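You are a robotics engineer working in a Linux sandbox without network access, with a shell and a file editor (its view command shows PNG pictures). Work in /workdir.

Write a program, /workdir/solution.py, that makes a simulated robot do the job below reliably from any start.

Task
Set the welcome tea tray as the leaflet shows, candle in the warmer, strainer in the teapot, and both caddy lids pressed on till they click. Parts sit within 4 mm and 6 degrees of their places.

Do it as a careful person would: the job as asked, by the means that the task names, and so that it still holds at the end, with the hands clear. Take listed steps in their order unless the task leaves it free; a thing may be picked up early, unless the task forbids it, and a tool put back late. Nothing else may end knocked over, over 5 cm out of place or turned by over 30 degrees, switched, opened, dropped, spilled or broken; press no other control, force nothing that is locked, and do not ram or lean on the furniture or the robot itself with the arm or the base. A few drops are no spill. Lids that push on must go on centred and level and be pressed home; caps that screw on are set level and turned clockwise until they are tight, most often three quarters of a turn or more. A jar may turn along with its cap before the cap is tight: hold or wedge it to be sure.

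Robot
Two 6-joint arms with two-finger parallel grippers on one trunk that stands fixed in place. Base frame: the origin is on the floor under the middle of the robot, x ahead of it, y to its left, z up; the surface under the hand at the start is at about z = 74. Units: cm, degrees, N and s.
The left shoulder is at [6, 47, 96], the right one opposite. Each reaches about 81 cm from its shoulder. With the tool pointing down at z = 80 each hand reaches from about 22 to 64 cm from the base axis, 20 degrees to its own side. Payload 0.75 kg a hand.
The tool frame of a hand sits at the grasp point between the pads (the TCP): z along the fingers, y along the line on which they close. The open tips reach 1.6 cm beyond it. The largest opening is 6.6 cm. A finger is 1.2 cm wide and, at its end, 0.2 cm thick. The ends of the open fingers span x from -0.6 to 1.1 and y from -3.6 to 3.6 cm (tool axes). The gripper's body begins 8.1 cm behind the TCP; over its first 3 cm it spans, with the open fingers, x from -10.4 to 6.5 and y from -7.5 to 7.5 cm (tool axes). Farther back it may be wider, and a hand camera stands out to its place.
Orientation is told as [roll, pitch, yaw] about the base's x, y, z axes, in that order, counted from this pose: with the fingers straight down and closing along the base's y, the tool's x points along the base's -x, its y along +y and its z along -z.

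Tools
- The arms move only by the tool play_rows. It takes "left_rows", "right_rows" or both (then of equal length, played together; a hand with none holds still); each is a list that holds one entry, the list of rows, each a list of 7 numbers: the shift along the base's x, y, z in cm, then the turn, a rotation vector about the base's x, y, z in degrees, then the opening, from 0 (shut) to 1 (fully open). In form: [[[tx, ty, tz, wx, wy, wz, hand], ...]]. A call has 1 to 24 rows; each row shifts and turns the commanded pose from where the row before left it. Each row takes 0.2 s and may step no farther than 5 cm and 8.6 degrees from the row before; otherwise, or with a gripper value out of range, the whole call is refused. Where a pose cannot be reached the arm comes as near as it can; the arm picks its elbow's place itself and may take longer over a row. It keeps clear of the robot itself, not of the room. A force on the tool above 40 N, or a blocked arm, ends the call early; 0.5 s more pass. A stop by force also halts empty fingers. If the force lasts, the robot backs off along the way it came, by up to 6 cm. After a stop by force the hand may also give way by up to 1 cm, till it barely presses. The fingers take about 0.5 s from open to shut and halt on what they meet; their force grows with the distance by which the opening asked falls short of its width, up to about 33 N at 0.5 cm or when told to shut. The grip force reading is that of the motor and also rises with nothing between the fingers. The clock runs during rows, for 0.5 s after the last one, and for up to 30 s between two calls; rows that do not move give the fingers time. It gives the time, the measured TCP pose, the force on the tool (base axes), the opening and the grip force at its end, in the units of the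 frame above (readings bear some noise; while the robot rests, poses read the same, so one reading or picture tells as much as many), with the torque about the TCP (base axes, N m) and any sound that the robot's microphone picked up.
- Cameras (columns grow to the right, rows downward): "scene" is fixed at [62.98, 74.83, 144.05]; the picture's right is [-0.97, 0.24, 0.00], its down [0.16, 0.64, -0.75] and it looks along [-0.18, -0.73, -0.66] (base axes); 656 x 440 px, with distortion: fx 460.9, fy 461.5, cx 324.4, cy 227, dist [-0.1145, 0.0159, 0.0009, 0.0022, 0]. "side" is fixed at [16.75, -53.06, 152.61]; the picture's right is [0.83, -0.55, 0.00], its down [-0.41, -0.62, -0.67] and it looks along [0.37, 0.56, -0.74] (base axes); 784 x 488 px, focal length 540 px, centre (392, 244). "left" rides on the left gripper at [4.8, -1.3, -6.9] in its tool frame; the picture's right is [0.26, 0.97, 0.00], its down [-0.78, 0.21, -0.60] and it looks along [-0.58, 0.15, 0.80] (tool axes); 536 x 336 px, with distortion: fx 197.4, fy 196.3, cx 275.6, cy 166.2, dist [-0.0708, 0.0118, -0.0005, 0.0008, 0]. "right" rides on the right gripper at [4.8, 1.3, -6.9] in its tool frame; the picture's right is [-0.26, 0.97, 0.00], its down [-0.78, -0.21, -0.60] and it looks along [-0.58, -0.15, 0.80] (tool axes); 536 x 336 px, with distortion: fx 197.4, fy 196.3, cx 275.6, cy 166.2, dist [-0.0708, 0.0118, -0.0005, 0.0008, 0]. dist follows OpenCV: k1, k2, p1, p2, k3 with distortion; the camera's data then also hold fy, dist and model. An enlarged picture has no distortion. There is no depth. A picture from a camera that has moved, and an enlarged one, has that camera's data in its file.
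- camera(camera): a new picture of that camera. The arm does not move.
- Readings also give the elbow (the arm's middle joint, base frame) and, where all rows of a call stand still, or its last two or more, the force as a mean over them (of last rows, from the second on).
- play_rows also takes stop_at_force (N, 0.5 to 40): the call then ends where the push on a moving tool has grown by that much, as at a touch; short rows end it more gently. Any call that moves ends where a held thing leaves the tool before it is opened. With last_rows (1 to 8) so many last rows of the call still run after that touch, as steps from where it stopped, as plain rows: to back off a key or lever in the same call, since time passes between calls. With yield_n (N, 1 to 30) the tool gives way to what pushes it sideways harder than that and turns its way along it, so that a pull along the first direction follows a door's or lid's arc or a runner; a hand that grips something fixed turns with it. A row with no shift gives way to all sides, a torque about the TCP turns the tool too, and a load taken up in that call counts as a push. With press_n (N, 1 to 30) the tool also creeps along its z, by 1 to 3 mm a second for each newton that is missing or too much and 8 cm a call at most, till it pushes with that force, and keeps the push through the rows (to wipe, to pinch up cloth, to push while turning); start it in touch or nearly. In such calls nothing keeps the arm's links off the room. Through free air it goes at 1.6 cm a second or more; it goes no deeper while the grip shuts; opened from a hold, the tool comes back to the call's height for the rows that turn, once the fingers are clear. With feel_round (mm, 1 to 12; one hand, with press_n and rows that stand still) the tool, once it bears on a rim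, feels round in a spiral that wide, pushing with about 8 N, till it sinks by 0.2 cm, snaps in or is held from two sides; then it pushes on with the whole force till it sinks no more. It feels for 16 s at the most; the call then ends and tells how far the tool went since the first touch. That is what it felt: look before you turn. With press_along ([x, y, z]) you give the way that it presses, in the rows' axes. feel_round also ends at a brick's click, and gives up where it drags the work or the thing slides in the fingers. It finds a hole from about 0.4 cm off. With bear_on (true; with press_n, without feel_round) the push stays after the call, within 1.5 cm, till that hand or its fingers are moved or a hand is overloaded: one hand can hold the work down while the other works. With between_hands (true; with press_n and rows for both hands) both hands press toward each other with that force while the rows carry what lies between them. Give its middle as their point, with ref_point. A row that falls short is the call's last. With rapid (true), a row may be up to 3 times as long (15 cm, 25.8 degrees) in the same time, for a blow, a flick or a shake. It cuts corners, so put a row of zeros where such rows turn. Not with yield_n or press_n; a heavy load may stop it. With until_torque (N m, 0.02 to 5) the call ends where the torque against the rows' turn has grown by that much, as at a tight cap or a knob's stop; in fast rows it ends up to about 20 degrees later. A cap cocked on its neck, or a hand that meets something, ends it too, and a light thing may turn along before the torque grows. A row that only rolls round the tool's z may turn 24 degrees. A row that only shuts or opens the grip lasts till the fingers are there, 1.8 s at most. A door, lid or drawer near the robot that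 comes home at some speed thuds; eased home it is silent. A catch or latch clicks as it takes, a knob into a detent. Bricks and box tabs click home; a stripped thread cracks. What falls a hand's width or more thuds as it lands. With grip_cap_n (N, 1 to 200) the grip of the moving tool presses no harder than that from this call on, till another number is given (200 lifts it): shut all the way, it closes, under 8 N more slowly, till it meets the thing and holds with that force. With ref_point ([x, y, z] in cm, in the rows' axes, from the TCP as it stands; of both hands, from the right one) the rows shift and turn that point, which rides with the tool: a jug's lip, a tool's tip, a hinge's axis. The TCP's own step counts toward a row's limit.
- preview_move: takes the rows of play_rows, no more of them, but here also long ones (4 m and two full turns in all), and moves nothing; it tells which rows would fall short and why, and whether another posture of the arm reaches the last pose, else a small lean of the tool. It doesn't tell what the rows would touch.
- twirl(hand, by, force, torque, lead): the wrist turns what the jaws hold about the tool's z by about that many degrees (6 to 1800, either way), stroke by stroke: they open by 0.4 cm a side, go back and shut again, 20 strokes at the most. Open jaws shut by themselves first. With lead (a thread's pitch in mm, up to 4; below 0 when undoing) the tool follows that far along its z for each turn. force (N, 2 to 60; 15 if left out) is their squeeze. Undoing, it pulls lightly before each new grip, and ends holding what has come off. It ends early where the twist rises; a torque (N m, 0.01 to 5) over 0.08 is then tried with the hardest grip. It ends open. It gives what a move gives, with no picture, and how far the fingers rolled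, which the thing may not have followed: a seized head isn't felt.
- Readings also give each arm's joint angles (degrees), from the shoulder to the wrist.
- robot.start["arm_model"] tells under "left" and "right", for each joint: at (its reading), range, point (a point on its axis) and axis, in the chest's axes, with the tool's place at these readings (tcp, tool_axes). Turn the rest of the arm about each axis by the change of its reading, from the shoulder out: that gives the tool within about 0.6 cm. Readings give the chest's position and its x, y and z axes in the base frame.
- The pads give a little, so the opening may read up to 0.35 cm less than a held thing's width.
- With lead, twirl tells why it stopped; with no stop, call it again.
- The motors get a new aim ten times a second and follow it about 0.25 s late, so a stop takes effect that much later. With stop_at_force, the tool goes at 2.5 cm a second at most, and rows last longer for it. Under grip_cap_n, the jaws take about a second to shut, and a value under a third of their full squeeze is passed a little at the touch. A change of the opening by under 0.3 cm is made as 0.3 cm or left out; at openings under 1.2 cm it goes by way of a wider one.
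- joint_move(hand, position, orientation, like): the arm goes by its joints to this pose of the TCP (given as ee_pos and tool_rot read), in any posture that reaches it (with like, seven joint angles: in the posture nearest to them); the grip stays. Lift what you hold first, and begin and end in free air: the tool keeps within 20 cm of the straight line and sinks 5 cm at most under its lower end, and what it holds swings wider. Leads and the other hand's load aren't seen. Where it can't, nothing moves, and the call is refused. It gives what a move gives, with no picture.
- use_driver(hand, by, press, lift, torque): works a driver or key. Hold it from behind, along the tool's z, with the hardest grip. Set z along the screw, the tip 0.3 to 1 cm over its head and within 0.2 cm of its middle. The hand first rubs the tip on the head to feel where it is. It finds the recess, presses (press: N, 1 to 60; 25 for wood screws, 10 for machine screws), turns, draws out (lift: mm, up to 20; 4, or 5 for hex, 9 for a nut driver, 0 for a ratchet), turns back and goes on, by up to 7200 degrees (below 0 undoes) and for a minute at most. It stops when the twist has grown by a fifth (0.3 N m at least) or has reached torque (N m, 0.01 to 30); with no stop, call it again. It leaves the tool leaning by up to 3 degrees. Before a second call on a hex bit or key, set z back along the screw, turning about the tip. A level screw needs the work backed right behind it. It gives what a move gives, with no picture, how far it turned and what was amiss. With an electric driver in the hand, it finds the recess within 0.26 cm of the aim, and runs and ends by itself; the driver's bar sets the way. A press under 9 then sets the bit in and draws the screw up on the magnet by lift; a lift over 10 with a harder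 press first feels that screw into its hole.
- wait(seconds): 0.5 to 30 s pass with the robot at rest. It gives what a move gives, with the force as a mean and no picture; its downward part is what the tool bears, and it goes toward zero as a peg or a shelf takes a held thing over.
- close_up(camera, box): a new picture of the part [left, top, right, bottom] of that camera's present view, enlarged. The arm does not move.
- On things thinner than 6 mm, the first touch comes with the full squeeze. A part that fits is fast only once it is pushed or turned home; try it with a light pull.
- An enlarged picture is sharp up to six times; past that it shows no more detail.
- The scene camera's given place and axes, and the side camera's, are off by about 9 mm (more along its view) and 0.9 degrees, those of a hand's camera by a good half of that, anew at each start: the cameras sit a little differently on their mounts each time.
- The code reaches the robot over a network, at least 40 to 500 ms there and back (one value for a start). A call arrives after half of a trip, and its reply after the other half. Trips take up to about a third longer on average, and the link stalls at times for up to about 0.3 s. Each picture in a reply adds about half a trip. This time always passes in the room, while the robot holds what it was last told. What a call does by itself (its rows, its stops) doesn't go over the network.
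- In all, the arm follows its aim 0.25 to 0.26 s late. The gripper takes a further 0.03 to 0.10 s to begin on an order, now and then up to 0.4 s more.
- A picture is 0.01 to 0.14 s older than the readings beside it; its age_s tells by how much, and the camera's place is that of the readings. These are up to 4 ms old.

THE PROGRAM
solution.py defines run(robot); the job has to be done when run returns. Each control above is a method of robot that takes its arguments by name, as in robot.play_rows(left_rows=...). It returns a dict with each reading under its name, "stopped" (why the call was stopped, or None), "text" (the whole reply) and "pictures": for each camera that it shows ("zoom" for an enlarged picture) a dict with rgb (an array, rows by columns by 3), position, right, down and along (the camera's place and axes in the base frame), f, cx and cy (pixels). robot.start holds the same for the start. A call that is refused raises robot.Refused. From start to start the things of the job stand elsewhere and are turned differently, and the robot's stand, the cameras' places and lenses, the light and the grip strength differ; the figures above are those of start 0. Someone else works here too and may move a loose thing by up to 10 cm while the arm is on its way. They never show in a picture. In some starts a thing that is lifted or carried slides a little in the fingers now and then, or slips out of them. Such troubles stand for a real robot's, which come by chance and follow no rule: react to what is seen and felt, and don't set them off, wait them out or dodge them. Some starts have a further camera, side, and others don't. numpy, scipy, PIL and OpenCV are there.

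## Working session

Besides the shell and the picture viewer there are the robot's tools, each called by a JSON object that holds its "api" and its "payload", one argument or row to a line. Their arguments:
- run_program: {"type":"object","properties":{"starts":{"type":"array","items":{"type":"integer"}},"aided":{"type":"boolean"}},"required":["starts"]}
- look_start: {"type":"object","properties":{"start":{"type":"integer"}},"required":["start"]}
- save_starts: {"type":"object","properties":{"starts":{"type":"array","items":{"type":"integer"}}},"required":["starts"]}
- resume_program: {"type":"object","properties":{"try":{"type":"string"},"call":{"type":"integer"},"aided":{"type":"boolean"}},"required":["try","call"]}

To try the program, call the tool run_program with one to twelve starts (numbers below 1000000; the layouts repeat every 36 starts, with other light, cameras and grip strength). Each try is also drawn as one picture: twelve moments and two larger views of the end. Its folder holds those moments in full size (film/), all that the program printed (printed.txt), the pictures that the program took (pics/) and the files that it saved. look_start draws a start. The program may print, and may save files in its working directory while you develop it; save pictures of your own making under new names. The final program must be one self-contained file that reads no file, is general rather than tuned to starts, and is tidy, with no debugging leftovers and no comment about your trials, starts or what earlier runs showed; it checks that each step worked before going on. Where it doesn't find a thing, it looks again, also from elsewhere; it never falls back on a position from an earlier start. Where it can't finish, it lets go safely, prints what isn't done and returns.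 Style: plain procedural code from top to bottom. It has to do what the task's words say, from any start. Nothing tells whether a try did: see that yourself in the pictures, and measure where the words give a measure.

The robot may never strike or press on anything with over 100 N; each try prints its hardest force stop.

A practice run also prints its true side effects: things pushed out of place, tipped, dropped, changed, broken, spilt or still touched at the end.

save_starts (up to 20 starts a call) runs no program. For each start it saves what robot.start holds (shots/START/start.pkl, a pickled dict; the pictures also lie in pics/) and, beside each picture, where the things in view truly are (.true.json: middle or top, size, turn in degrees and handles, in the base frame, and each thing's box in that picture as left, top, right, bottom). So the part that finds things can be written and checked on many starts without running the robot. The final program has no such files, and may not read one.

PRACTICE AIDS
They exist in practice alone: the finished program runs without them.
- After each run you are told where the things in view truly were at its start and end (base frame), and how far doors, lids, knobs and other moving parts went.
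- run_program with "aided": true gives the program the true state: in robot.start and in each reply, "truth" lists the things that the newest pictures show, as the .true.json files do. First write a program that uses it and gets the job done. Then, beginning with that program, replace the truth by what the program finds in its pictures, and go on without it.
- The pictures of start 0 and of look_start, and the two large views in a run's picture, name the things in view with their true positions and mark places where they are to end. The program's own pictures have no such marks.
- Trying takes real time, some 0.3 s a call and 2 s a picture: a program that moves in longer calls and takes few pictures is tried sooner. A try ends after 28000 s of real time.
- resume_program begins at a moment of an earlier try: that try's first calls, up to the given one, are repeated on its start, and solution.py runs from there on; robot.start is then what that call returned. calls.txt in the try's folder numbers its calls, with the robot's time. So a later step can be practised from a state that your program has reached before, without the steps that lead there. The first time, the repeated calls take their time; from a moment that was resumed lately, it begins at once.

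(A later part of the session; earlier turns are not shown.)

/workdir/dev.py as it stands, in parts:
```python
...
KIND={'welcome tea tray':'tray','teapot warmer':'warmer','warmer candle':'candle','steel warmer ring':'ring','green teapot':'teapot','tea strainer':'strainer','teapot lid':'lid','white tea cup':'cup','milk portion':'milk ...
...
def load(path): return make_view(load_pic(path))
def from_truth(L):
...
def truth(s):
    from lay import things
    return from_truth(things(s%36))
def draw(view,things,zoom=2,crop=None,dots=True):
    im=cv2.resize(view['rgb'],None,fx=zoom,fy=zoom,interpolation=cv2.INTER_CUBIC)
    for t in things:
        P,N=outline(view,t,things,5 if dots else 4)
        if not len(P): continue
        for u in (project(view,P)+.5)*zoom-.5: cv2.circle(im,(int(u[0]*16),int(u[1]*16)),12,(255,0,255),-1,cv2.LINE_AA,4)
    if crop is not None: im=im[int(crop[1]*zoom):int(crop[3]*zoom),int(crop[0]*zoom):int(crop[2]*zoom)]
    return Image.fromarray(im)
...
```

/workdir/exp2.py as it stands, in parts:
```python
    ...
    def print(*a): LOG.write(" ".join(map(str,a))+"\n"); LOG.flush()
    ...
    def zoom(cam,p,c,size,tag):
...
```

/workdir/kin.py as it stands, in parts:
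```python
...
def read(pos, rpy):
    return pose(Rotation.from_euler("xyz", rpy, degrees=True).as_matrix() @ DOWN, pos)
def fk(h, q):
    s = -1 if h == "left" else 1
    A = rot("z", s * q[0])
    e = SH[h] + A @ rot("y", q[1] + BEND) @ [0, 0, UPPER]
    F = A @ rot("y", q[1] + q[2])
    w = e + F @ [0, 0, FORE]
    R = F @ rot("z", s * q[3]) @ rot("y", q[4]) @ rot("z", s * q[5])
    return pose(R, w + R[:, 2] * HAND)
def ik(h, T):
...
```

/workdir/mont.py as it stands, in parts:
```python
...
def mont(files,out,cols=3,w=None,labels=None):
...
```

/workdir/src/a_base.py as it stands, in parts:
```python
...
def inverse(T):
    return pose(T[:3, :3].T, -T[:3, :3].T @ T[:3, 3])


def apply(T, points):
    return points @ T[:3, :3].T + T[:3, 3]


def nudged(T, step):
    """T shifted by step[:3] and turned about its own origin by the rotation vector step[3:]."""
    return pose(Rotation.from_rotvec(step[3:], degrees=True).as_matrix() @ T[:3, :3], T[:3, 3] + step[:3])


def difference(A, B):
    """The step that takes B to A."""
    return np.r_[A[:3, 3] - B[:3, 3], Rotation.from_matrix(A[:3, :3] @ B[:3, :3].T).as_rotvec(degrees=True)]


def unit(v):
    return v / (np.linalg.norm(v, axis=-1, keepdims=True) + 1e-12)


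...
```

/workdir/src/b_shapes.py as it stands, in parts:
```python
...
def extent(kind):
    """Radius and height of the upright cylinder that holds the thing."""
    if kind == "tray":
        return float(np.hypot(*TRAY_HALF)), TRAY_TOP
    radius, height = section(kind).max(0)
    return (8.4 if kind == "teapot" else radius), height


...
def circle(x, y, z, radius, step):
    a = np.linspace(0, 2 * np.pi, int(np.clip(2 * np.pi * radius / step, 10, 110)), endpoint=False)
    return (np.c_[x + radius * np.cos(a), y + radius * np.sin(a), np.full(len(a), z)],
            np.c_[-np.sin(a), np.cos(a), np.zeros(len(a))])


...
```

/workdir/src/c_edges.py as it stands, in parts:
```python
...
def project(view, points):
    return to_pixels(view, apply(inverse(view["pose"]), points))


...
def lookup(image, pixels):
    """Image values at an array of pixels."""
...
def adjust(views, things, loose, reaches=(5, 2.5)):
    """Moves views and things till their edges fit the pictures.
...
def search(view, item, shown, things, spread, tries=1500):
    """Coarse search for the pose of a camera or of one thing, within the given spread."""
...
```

```bash
cd /workdir && export OMP_NUM_THREADS=1 OPENBLAS_NUM_THREADS=1 && python3 /tmp/b.py | grep -v '^   ' ; cat > /tmp/hull.py <<'E'
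exec(open('/workdir/dev.py').read())
import kin
from scipy.optimize import minimize
files=sorted(glob.glob('runs/008_start0/pics/*zoom.png'))
moves=[json.loads(l[5:]) for l in open('runs/008_start0/log.txt') if l.startswith('MOVE') and '"grip' in l]
V=[load(f) for f in files]
for v,m in zip(V,moves):
    v['q']=kin.ik('left',kin.read(m['left']['pos'],m['left']['rot'])); v['open']=int(m['tag'].split()[1])
    g=cv2.GaussianBlur(v['rgb'].astype(np.float32),(0,0),0.8); hi,lo=g.max(2),g.min(2)
    v['m']=((hi<85)&(hi-lo<9)).astype(np.uint8)
    v['m']=cv2.morphologyEx(cv2.morphologyEx(v['m'],cv2.MORPH_CLOSE,np.ones((3,3),np.uint8)),cv2.MORPH_OPEN,np.ones((3,3),np.uint8))
    v['sd']=cv2.distanceTransform(1-v['m'],cv2.DIST_L2,5)
pickle.dump(V,open('/tmp/hullV.pkl','wb'))
ims=[Image.fromarray(v['m']*255).convert('RGB') for v in V]
for i,im in enumerate(ims): im.save(f'/tmp/m{i:02d}.png')
mont('/tmp/g.png',4,400,[f'/tmp/m{i:02d}.png' for i in range(16)])
E
cat mont.py; python3 /tmp/hull.py
```

```text
[[ 0.26 -0.77 -0.58  4.8 ]
 [ 0.97  0.21  0.15 -1.24]
 [ 0.   -0.6   0.8  -6.98]
 [ 0.    0.    0.    1.  ]]
0 left 22 [-0.07  1.21 -2.54 -1.24  4.29 -0.92  0.12  0.05 -0.41  0.29  0.56  2.4 ] rms [0.12 0.14 0.11 0.2  0.36 0.2 ]
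[[-0.26 -0.78 -0.58  4.79]
 [ 0.97 -0.2  -0.15  1.31]
 [ 0.   -0.6   0.8  -6.91]
 [ 0.    0.    0.    1.  ]]
0 right 22 [ 1.01  0.12 -0.2  -2.78 -0.05 -0.98  0.22  0.08  0.41 -0.11  0.18 -2.63] rms [0.12 0.1  0.07 0.13 0.26 0.09]
2 left 19 [ 0.7   0.81 -1.49 -2.25  2.01 -0.74  0.04 -0.33  0.14  0.16 -0.24  1.83] rms [0.08 0.05 0.05 0.08 0.19 0.1 ]
2 right 19 [ 0.39 -0.99  1.65 -0.66 -2.61  0.59  0.3  -0.62 -0.55 -0.56  0.08  1.39] rms [0.08 0.08 0.06 0.09 0.1  0.06]
7 left 19 [ 1.05  0.25 -0.46 -3.07  0.66  1.02  0.3  -0.09  0.41  0.12 -0.04 -2.81] rms [0.05 0.04 0.04 0.11 0.14 0.05]
7 right 19 [-0.83  0.53 -1.72  1.55  3.12 -0.4   0.12 -0.14  0.33 -0.16  0.04 -0.93] rms [0.14 0.11 0.04 0.14 0.28 0.05]
40 left 19 [-0.96 -0.12 -0.34  2.14  0.96 -0.87  0.28  0.17  0.1  -0.02  0.03  2.25] rms [0.1  0.06 0.03 0.09 0.17 0.06]
40 right 19 [-1.3   0.97 -2.36  2.66  3.81  1.26  0.46  0.23 -0.09 -0.44 -0.04  3.97] rms [0.16 0.2  0.06 0.23 0.32 0.1 ]
import sys
from PIL import Image, ImageDraw
def mont(files,out,cols=3,w=None,labels=None):
    ims=[Image.open(f).convert('RGB') if isinstance(f,str) else f for f in files]
    if w: ims=[i.resize((w,int(i.height*w/i.width)),Image.LANCZOS) for i in ims]
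    W=max(i.width for i in ims);H=max(i.height for i in ims)
    rows=(len(ims)+cols-1)//cols
    M=Image.new('RGB',(W*cols,H*rows))
    d=ImageDraw.Draw(M)
    for k,i in enumerate(ims):
        M.paste(i,((k%cols)*W,(k//cols)*H))
        l=labels[k] if labels else (files[k] if isinstance(files[k],str) else str(k))
        d.text(((k%cols)*W+3,(k//cols)*H+3),l,fill=(255,255,0))
    M.save(out)
if __name__=='__main__':
    mont(sys.argv[4:],sys.argv[1],int(sys.argv[2]),int(sys.argv[3]) or None)Traceback (most recent call last):
  File "/tmp/hull.py", line 16, in <module>
    mont('/tmp/g.png',4,400,[f'/tmp/m{i:02d}.png' for i in range(16)])
    ~~~~^^^^^^^^^^^^^^^^^^^^^^^^^^^^^^^^^^^^^^^^^^^^^^^^^^^^^^^^^^^^^^
  File "/workdir/mont.py", line 4, in mont
    ims=[Image.open(f).convert('RGB') if isinstance(f,str) else f for f in files]
         ~~~~~~~~~~^^^
    fp = builtins.open(filename, "rb")
IsADirectoryError: [Errno 21] Is a directory: '/'
```

```bash
cd /workdir && export OMP_NUM_THREADS=1 OPENBLAS_NUM_THREADS=1 && cat > /tmp/hull2.py <<'E'
exec(open('/workdir/dev.py').read())
import kin
from scipy.optimize import minimize
V=pickle.load(open('/tmp/hullV.pkl','rb'))
# scene camera calibration with the truth
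T=truth(0); v0=load('runs/008_start0/pics/000_scene.png')
search(v0,v0,T,T,[.6,.6,.9,.7,.7,.7]); print(adjust([v0],T,[(v0,[1,1,1,1,1,1],v0['read'])],(4,2,2)) and difference(v0['pose'],v0['read']))
for v in V: v['pose']=v0['pose']
dq=np.array([-0.07,1.21,-2.54,-1.24,4.29,-0.92])
def carve(P,x,sel):
    n=np.zeros(len(P))
    for v in sel:
        Tt=kin.fk('left',v['q']+dq+np.r_[0,0,0,0,0,x[6]]); Tt=nudged(Tt,x[:6])
        n=np.maximum(n,lookup(v['sd'],project(v,apply(Tt,P))))
    return n
g=np.mgrid[-12:8:.3,-8.5:8.5:.3,-17:2.5:.3].reshape(3,-1).T
x=np.zeros(7)
keep=g[(carve(g,x,V[:8])<14)|(carve(g,x,V[8:])<14)]; print(len(keep))
keep=keep[keep[:,2]>-12]
f=lambda x:-(np.exp(-carve(keep[::3],x,V[:8])/1.5).sum()+np.exp(-carve(keep[::3],x,V[8:])/1.5).sum())
def g2(y):
    a=v0['pose'][:3,:3]; Tt=kin.fk('left',V[0]['q']+dq); n=unit(np.cross(Tt[:3,2],Tt[:3,3]-v0['pose'][:3,3]))
    return np.r_[n*y[0],unit(np.cross(n,Tt[:3,2]))*y[1],0]
r=minimize(lambda y:f(g2(y)),[0,0],method='Nelder-Mead',options=dict(initial_simplex=[[0,0],[.3,0],[0,1]],maxfev=40)); x=g2(r.x); print(r.x,r.fun,f(np.zeros(7)))
G=np.mgrid[-12:8:.1,-8.5:8.5:.1,-19:2.5:.1]
ims=[]
for sel in (V[:8],V[8:]):
    H=np.array([(carve(G[:,i].reshape(3,-1).T,x,sel)<1.0).reshape(G.shape[2:]) for i in range(G.shape[1])])
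    np.save('/tmp/hull%d.npy'%sel[0]['open'],H)
    for ax,(a0,b0) in ((0,(-8.5,-19)),(1,(-12,-19))):
        S=H.sum(ax); im=np.where(S>0,200-np.minimum(S*3,180),255).astype(np.uint8); im=cv2.cvtColor(cv2.resize(im,None,fx=3.5,fy=3.5,interpolation=0),cv2.COLOR_GRAY2RGB)
        for k in range(-18,9,2):
            u=int((k-b0)*35); cv2.line(im,(u,0),(u,999),(255,150,150),1); cv2.putText(im,str(k),(u+2,25),0,.4,(255,0,0))
            u=int((k-a0)*35); cv2.line(im,(0,u),(999,u),(150,150,255),1); cv2.putText(im,str(k),(2,u-2),0,.4,(0,0,255))
        ims.append(Image.fromarray(im))
mont(ims,'/tmp/g.png',2,None,['open y-z','open x-z','shut y-z','shut x-z'])
E
time python3 /tmp/hull2.py
```

```text
[ 0.7   0.63  0.65  0.15 -0.06  0.51]
49023
[ 0.85 -1.76] -7596.543467123439 -5219.3099278613245
real	0m7.714s
user	0m7.377s
sys	0m0.324s
```

View /tmp/g.png

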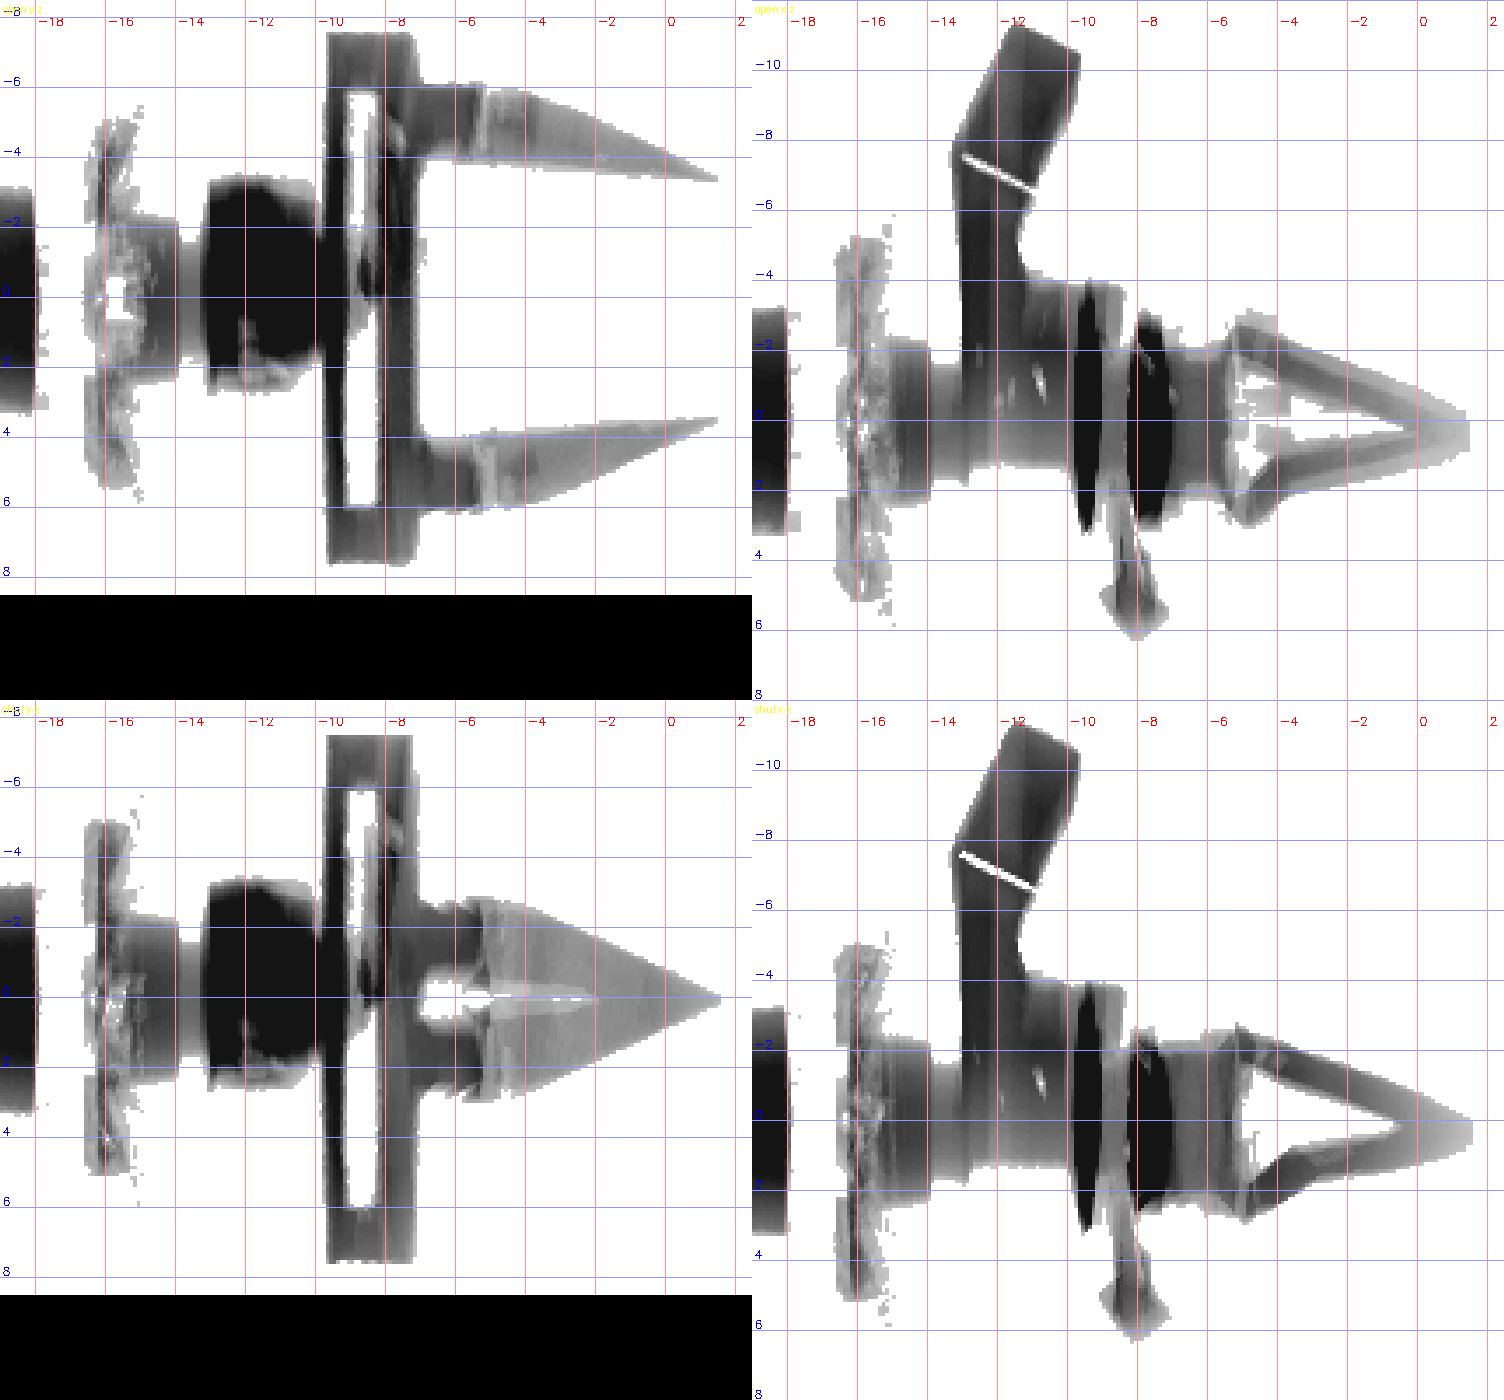

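```bash
cd /workdir && cat > /tmp/r2.py <<'E'
exec(open('/workdir/dev.py').read())
SH={'L':np.array([6,47]),'R':np.array([6,-47])}
for s in range(36):
    T={t['name']:t for t in truth(s)}; tr=T['tray']['pose']
    d=lambda p:'%2.0f/%2.0f'%tuple(np.linalg.norm(p[:2]-SH[h]) for h in 'LR')
    print('%2d'%s,'tgt',' '.join(d(apply(tr,np.array([u,v,0]))) for u,v,r in RECESSES.values()),'| src',' '.join(k[:2]+d(T[k]['pose'][:3,3]) if k in T else k[:2]+'  ?  ' for k in ['warmer','candle','ring','teapot','strainer','lid','green','red','cap 1','cap 2','cup 1','cup 2','milk 1','milk 2']))
E
python3 /tmp/r2.py
```

```text
 0 tgt 61/81 69/75 74/71 61/68 68/62 52/77 55/72 | src wa35/86 ca38/75 ri48/92 te60/98 st49/64 li76/54 gr79/43 re71/44 ca86/41 ca83/62 cu96/73 cu101/67 mi89/50 mi83/50
 1 tgt 59/78 67/70 71/66 59/64 65/58 49/74 53/70 | src wa30/86 ca40/74 ri44/88 te56/94 st43/65 li68/46 gr78/74 re76/39 ca74/51 ca85/65 cu80/57 cu92/61 mi60/50 mi78/45
 2 tgt 63/76 71/68 75/64 62/63 68/57 53/73 57/68 | src wa38/74 ca57/55 ri44/87 te57/91 st48/63 li65/46 gr87/44 re91/34 ca76/48 ca81/32 cu84/53 cu103/61 mi72/40 mi95/71
 3 tgt 62/76 71/70 77/67 64/63 71/58 53/71 58/67 | src wa34/77 ca40/68 ri44/86 te57/91 st48/60 li58/51 gr79/43 re89/52 ca73/39 ca65/44 cu90/42 cu98/50 mi79/33 mi89/62
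 4 tgt 64/72 72/66 77/62 65/59 71/54 54/68 58/64 | src wa35/73 ca49/62 ri46/79 te59/87 st56/53 li64/48 gr94/57 re77/40 ca105/66 ca92/35 cu86/50 cu98/44 mi72/38 mi86/27
 5 tgt 59/86 66/79 71/75 58/73 63/67 49/82 52/78 | src wa33/89 ca37/78 ri47/95 te59/102 st44/69 li51/60 gr70/49 re76/61 ca95/63 ca81/68 cu92/73 cu87/57 mi59/53 mi72/92
 6 tgt 63/80 70/72 74/67 61/67 66/61 53/78 56/73 | src wa31/82 ca54/52 ri41/88 te52/94 st65/47 li46/64 gr89/49 re83/33 ca87/40 ca80/50 cu82/60 cu96/71 mi74/52 mi74/44
 7 tgt 61/74 70/67 75/63 63/60 69/55 52/69 56/65 | src wa35/79 ca44/65 ri47/84 te61/93 st49/57 li59/51 gr68/41 re79/46 ca88/36 ca94/48 cu89/55 cu101/60 mi78/34 mi56/48
 8 tgt 64/76 72/70 77/66 64/63 71/58 54/72 58/68 | src wa42/69 ca35/86 ri48/82 te58/91 st50/59 li58/50 gr100/68 re66/41 ca75/34 ca81/41 cu70/45 cu85/51 mi88/35 mi84/28
 9 tgt 57/85 64/78 69/73 56/71 62/65 47/81 50/76 | src wa29/87 ca39/73 ri42/95 te54/100 st45/65 li53/59 gr69/48 re77/34 ca78/42 ca72/60 cu80/55 cu96/68 mi55/49 mi33/72
10 tgt 56/82 63/74 68/69 55/68 61/62 46/79 49/74 | src wa27/90 ca40/72 ri42/89 te53/97 st45/64 li56/51 gr81/51 re69/83 ca71/45 ca71/55 cu82/63 cu92/73 mi70/38 mi79/39
11 tgt 67/80 75/74 80/70 67/67 72/61 57/75 61/71 | src wa40/81 ca46/72 ri51/84 te61/93 st56/62 li64/53 gr96/51 re90/35 ca82/58 ca87/51 cu91/66 cu103/65 mi56/52 mi70/46
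12 tgt 67/65 76/59 82/55 70/51 76/46 59/61 63/56 | src wa43/67 ca34/75 ri50/79 te72/88 st59/50 li65/42 gr98/24 re95/64 ca88/36 ca107/51 cu98/57 cu95/45 mi77/36 mi51/57
13 tgt 63/75 71/68 75/64 62/62 68/56 53/72 57/67 | src wa33/82 ca37/71 ri45/87 te60/92 st45/66 li60/50 gr76/42 re81/54 ca96/58 ca87/50 cu87/61 cu99/69 mi67/40 mi79/31
14 tgt 60/74 68/66 73/61 60/60 66/54 50/71 54/66 | src wa36/72 ca29/84 ri42/85 te59/92 st77/40 li46/61 gr75/33 re91/57 ca92/46 ca86/29 cu82/58 cu83/47 mi66/41 mi57/52
15 tgt 64/78 71/71 76/67 63/65 69/59 54/74 57/70 | src wa35/76 ca43/61 ri46/87 te58/93 st57/52 li68/37 gr80/42 re66/47 ca81/31 ca91/43 cu88/59 cu102/67 mi92/51 mi52/61
16 tgt 60/73 69/66 74/62 62/59 68/54 51/69 55/64 | src wa34/79 ca46/90 ri46/81 te57/91 st40/67 li57/50 gr81/50 re89/47 ca75/37 ca104/64 cu90/62 cu87/27 mi64/44 mi83/40
17 tgt 63/77 72/71 77/67 64/64 70/59 54/73 58/69 | src wa32/82 ca42/63 ri49/85 te65/98 st40/72 li59/48 gr82/41 re50/58 ca90/37 ca79/34 cu86/61 cu79/53 mi70/39 mi91/47
18 tgt 66/85 73/78 78/73 65/71 70/66 56/81 59/76 | src wa36/86 ca41/75 ri50/93 te65/101 st48/65 li58/59 gr82/49 re74/54 ca81/38 ca70/43 cu87/59 cu95/66 mi84/68 mi66/56
19 tgt 79/63 70/67 64/72 77/75 72/80 87/71 83/73 | src wa36/78 ca75/46 ri47/81 te65/91 st59/60 li49/65 gr97/39 re92/47 ca95/61 ca82/37 cu110/73 cu102/56 mi67/45 mi102/48
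20 tgt 63/74 70/66 75/61 62/61 67/55 53/72 56/67 | src wa35/80 ca64/45 ri46/83 te57/91 st52/55 li75/38 gr82/48 re97/49 ca91/38 ca87/63 cu95/68 cu91/54 mi85/31 mi76/30
21 tgt 65/79 73/72 77/68 64/66 70/60 55/75 59/71 | src wa31/79 ca43/72 ri44/87 te57/91 st55/57 li78/52 gr88/38 re104/71 ca82/30 ca95/50 cu89/60 cu75/43 mi67/45 mi49/67
22 tgt 68/77 75/70 80/66 66/64 72/58 58/74 61/69 | src wa35/80 ca42/66 ri47/82 te61/91 st68/39 li62/52 gr54/50 re92/48 ca75/42 ca87/32 cu84/49 cu97/71 mi52/61 mi81/38
23 tgt 63/78 71/71 76/67 63/65 69/59 54/74 57/70 | src wa30/86 ca45/63 ri46/83 te57/94 st54/52 li73/35 gr87/47 re84/40 ca83/29 ca79/50 cu98/74 cu92/60 mi62/48 mi84/63
24 tgt 64/77 72/70 77/66 64/63 70/58 54/73 58/68 | src wa32/82 ca44/66 ri45/82 te55/90 st50/58 li57/48 gr78/36 re66/48 ca93/45 ca95/53 cu97/68 cu83/53 mi85/32 mi83/41
25 tgt 66/71 75/65 81/62 69/58 75/53 58/66 62/62 | src wa40/70 ca52/54 ri46/83 te58/87 st62/50 li68/38 gr104/55 re84/41 ca97/48 ca93/26 cu93/61 cu105/70 mi79/29 mi84/51
26 tgt 61/74 70/67 75/63 63/60 69/55 52/70 56/65 | src wa35/77 ca44/61 ri45/85 te57/89 st75/42 li79/52 gr91/35 re65/42 ca74/34 ca99/62 cu92/68 cu88/52 mi53/53 mi82/32
27 tgt 66/72 75/67 80/63 67/59 74/54 57/67 61/63 | src wa39/75 ca49/64 ri48/79 te59/87 st55/57 li63/48 gr94/41 re93/25 ca78/41 ca87/47 cu83/28 cu100/61 mi67/38 mi70/44
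28 tgt 72/71 81/66 86/62 73/58 80/53 63/66 67/62 | src wa43/73 ca56/62 ri54/78 te65/86 st62/54 li47/62 gr80/39 re91/50 ca102/45 ca111/65 cu71/43 cu99/61 mi90/38 mi96/35
29 tgt 62/79 71/73 76/69 63/66 69/61 53/74 57/70 | src wa30/84 ca38/72 ri43/89 te62/100 st57/55 li64/45 gr83/60 re72/37 ca81/50 ca84/37 cu90/47 cu96/66 mi78/41 mi72/47
30 tgt 69/76 78/70 83/66 70/63 76/58 60/71 64/67 | src wa47/67 ca66/43 ri51/81 te63/89 st71/47 li91/34 gr100/48 re86/55 ca91/63 ca91/48 cu107/60 cu95/55 mi80/40 mi62/56
31 tgt 62/76 69/68 74/63 61/62 67/56 52/73 55/68 | src wa37/71 ca70/38 ri45/85 te58/93 st48/61 li56/52 gr75/47 re97/54 ca88/68 ca81/38 cu99/71 cu89/46 mi75/32 mi85/29
32 tgt 70/67 79/62 85/59 72/54 79/50 61/62 66/58 | src wa48/62 ca45/79 ri53/73 te62/83 st63/45 li70/35 gr73/40 re84/40 ca99/35 ca90/36 cu95/48 cu105/70 mi80/33 mi88/25
33 tgt 65/70 74/64 79/60 66/57 73/52 56/66 60/62 | src wa38/73 ca82/71 ri50/79 te62/88 st48/60 li91/26 gr82/40 re84/31 ca88/67 ca60/52 cu91/39 cu106/62 mi69/38 mi88/56
34 tgt 61/74 70/68 75/64 63/61 69/56 52/70 56/66 | src wa32/80 ca38/68 ri45/84 te57/91 st48/62 li67/44 gr77/50 re76/39 ca80/31 ca104/63 cu83/57 cu96/67 mi83/36 mi55/55
35 tgt 70/60 61/66 56/72 69/73 65/78 79/66 75/69 | src wa37/76 ca32/85 ri45/83 te57/89 st53/57 li62/51 gr97/55 re84/55 ca88/30 ca91/38 cu71/42 cu87/64 mi44/62 mi85/45
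```

```bash
cd /workdir && export OMP_NUM_THREADS=1 OPENBLAS_NUM_THREADS=1 && cat > /tmp/z1.py <<'E'
exec(open('/workdir/dev.py').read())
out=[]
for s in (2,7):
    d=f'runs/008_start{s}'; L=open(d+'/log.txt').read().split('\n')
    T=from_truth(json.loads(L[0][6:])); names=[t['name'] for t in T]
    T=truth(s)
    zs=[l.split(' ',2)[1:] for l in L if l.startswith('ZOOM')]; k=0
    cur=None
    for f in sorted(glob.glob(d+'/pics/*.png')):
        n=os.path.basename(f)
        if n.startswith('000'): continue
        v=load(f)
        if 'zoom' not in n:
            search(v,v,[t for t in T if np.linalg.norm(t['pose'][:3,3]-v['pose'][:3,3])<45],T,[1,1,1,3,3,3]); r=adjust([v],T,[(v,[1,1,1,3,3,3],v['read'])],(4,2,2)); cur=v
            sc=np.average([a for a,b in r.values()],weights=[b for a,b in r.values()])
        else:
            v['pose']=cur['pose']@inverse(cur['read'])@v['read']; kind=KIND[zs[k][1]]; k+=1
            t=min([t for t in T if t['kind']==kind],key=lambda t:np.linalg.norm(project(v,t['pose'][:3,3])-np.array(v['rgb'].shape[1::-1])/2))
            e=apply(inverse(t['pose']),v['pose'][:3,3])
            out.append(dict(file=f,pose=v['pose'],name=t['name'],kind=kind,s=s,el=np.degrees(np.arctan2(e[2],np.hypot(e[0],e[1]))),d=np.linalg.norm(e),sc=sc))
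pickle.dump(out,open('/tmp/zooms.pkl','wb'))
import collections
D=collections.defaultdict(list)
for o in out: D[o['kind']].append('%d/%d/%.2f'%(o['el'],o['d'],o['sc']))
for k,v in D.items(): print(k,len(v),' '.join(v))
E
python3 /tmp/z1.py
```

```text
warmer 6 77/26/0.74 57/19/0.72 57/19/0.69 86/24/0.73 69/17/0.76 53/20/0.68
ring 6 67/27/0.74 61/18/0.68 52/20/0.72 65/19/0.77 58/19/0.76 46/22/0.76
milk 8 72/26/0.79 51/21/0.75 69/19/0.65 64/18/0.73 81/26/0.77 68/17/0.79 50/20/0.74 39/25/0.74
caddy 11 66/28/0.79 66/28/0.79 60/19/0.74 52/21/0.75 66/20/0.74 63/28/0.77 69/27/0.77 61/18/0.81 43/23/0.79 58/20/0.68 55/19/0.74
cap 7 79/26/0.79 53/21/0.74 80/18/0.65 45/23/0.73 72/26/0.77 46/22/0.81 51/23/0.77
teapot 5 37/27/0.68 51/23/0.77 65/21/0.78 45/25/0.76 57/22/0.61
cup 9 45/24/0.74 37/27/0.75 67/20/0.74 69/21/0.86 49/26/0.86 41/25/0.81 57/21/0.77 71/20/0.83 53/24/0.83
strainer 4 35/28/0.72 55/21/0.72 57/19/0.69 43/23/0.68
lid 4 38/26/0.75 59/20/0.65 61/19/0.73 46/24/0.68
candle 6 39/27/0.72 43/25/0.65 47/23/0.73 38/25/0.76 56/20/0.70 55/19/0.68
```

```bash
cd /workdir && export OMP_NUM_THREADS=1 OPENBLAS_NUM_THREADS=1 && cat > /tmp/z2.py <<'E'
exec(open('/workdir/dev.py').read())
Z=pickle.load(open('/tmp/zooms.pkl','rb'))
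ims=[]
for spec in sys.argv[1:]:
    kind,idx=spec.split(':')
    for i in idx.split(','):
        o=[o for o in Z if o['kind']==kind][int(i)]; v=load(o['file']); v['pose']=o['pose']; T=truth(o['s']); t=[t for t in T if t['name']==o['name']][0]
        adjust([v],T,[(t,[.15,.15,.02,.05,.05,3 if kind=='teapot' else .01],t['pose'].copy())],(8,4,3))
        r,h=extent(kind); P=project(v,apply(t['pose'],np.vstack([circle(0,0,0,r,.3)[0],circle(0,0,h,r,.3)[0]]))); c=(P.min(0)+P.max(0))/2; w=(P.max(0)-P.min(0)).max()/2*1.08
        im=draw(v,[t],2); ims.append(im.crop([int(2*(c[0]-w)),int(2*(c[1]-w)),int(2*(c[0]+w)),int(2*(c[1]+w))]).rotate(180))
mont(ims,'/tmp/g.png',3,520)
E
python3 /tmp/z2.py warmer:1,3 ring:1,5 teapot:0,2 strainer:0,2 lid:0
```

```text
(no output)
```

View /tmp/g.png

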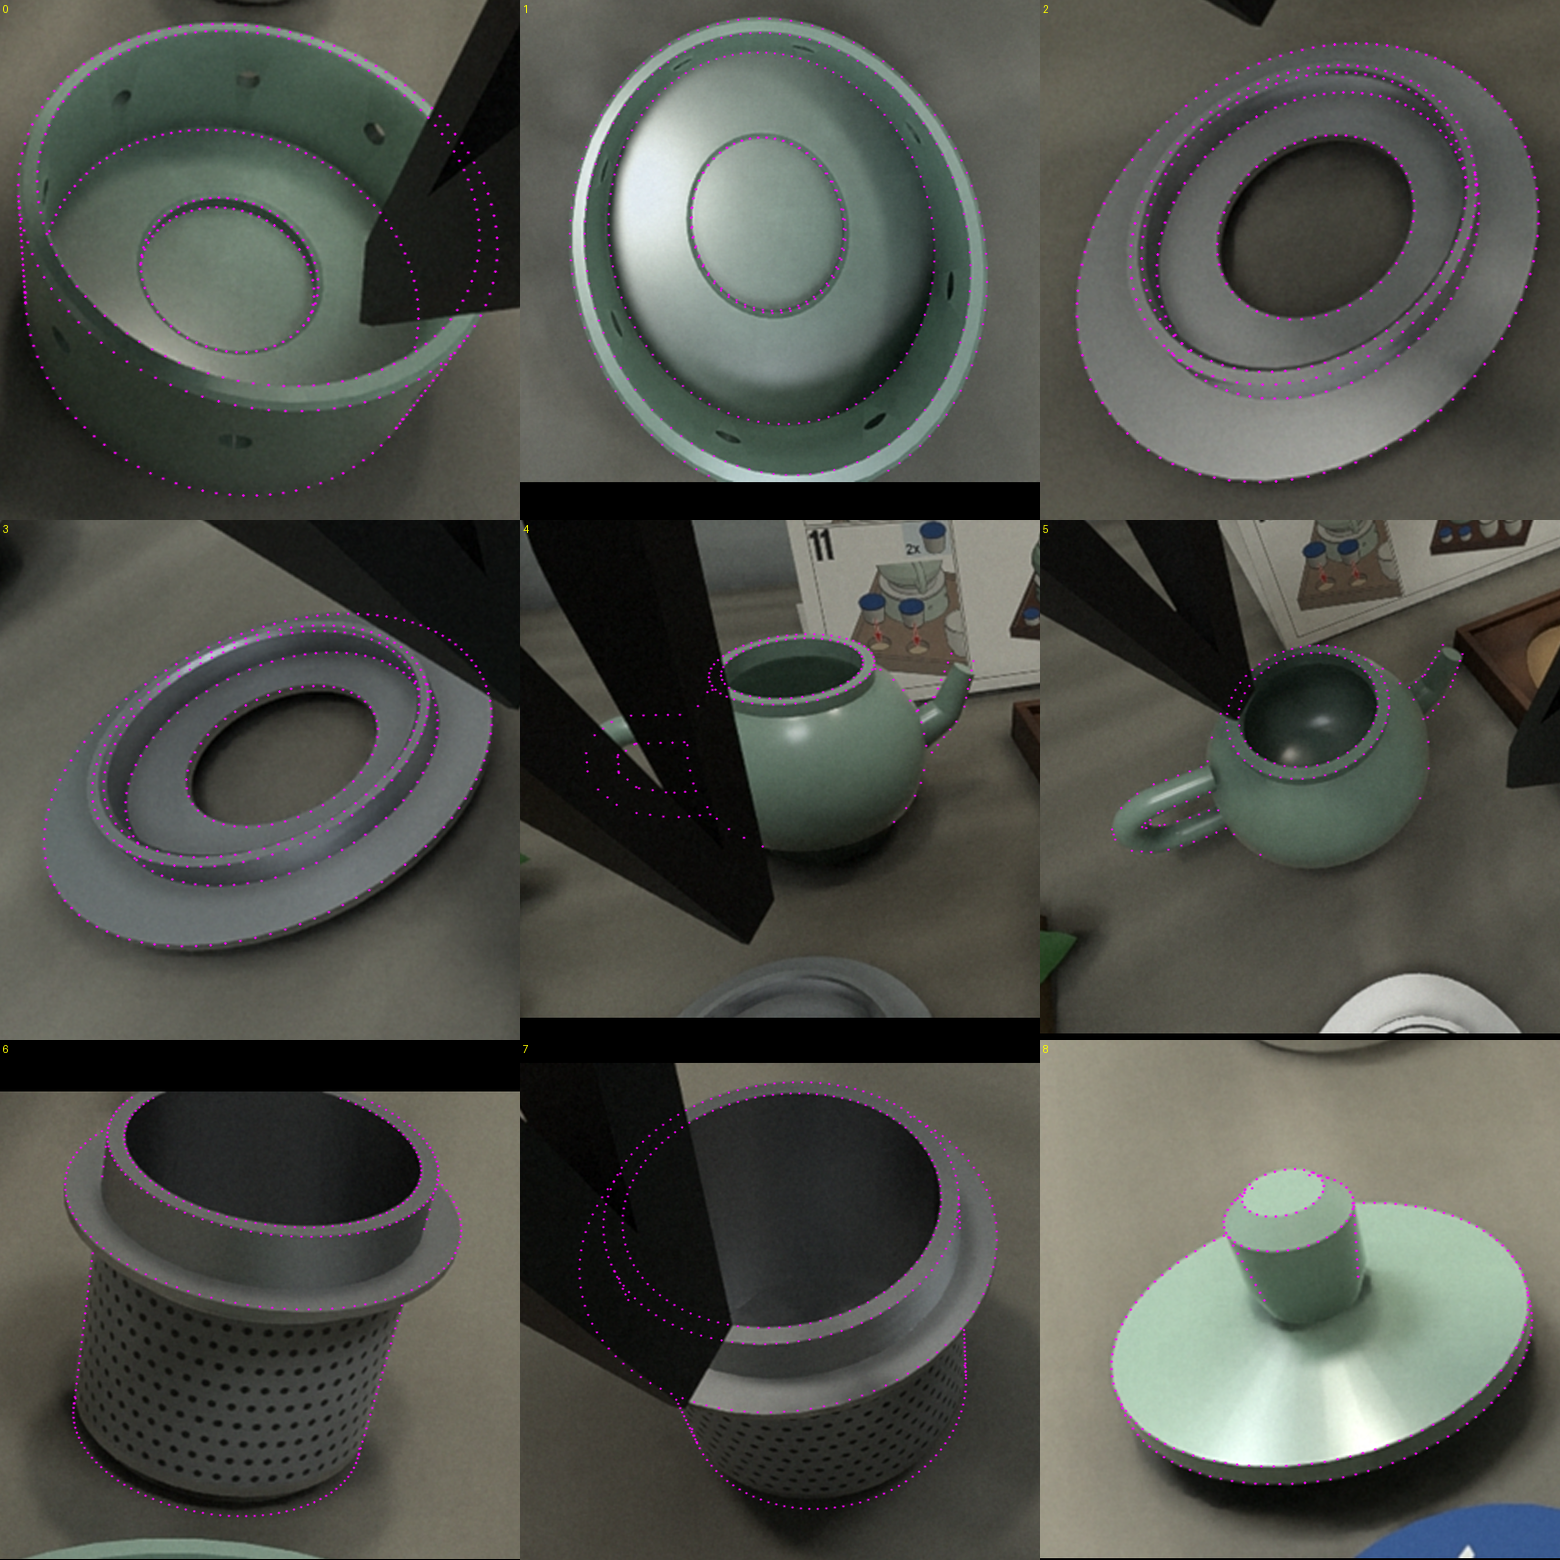

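```bash
cd /workdir && export OMP_NUM_THREADS=1 OPENBLAS_NUM_THREADS=1 && python3 /tmp/z2.py cup:1,6 milk:7,6 caddy:8,2 cap:3 candle:3 teapot:3
```

```text
(no output)
```

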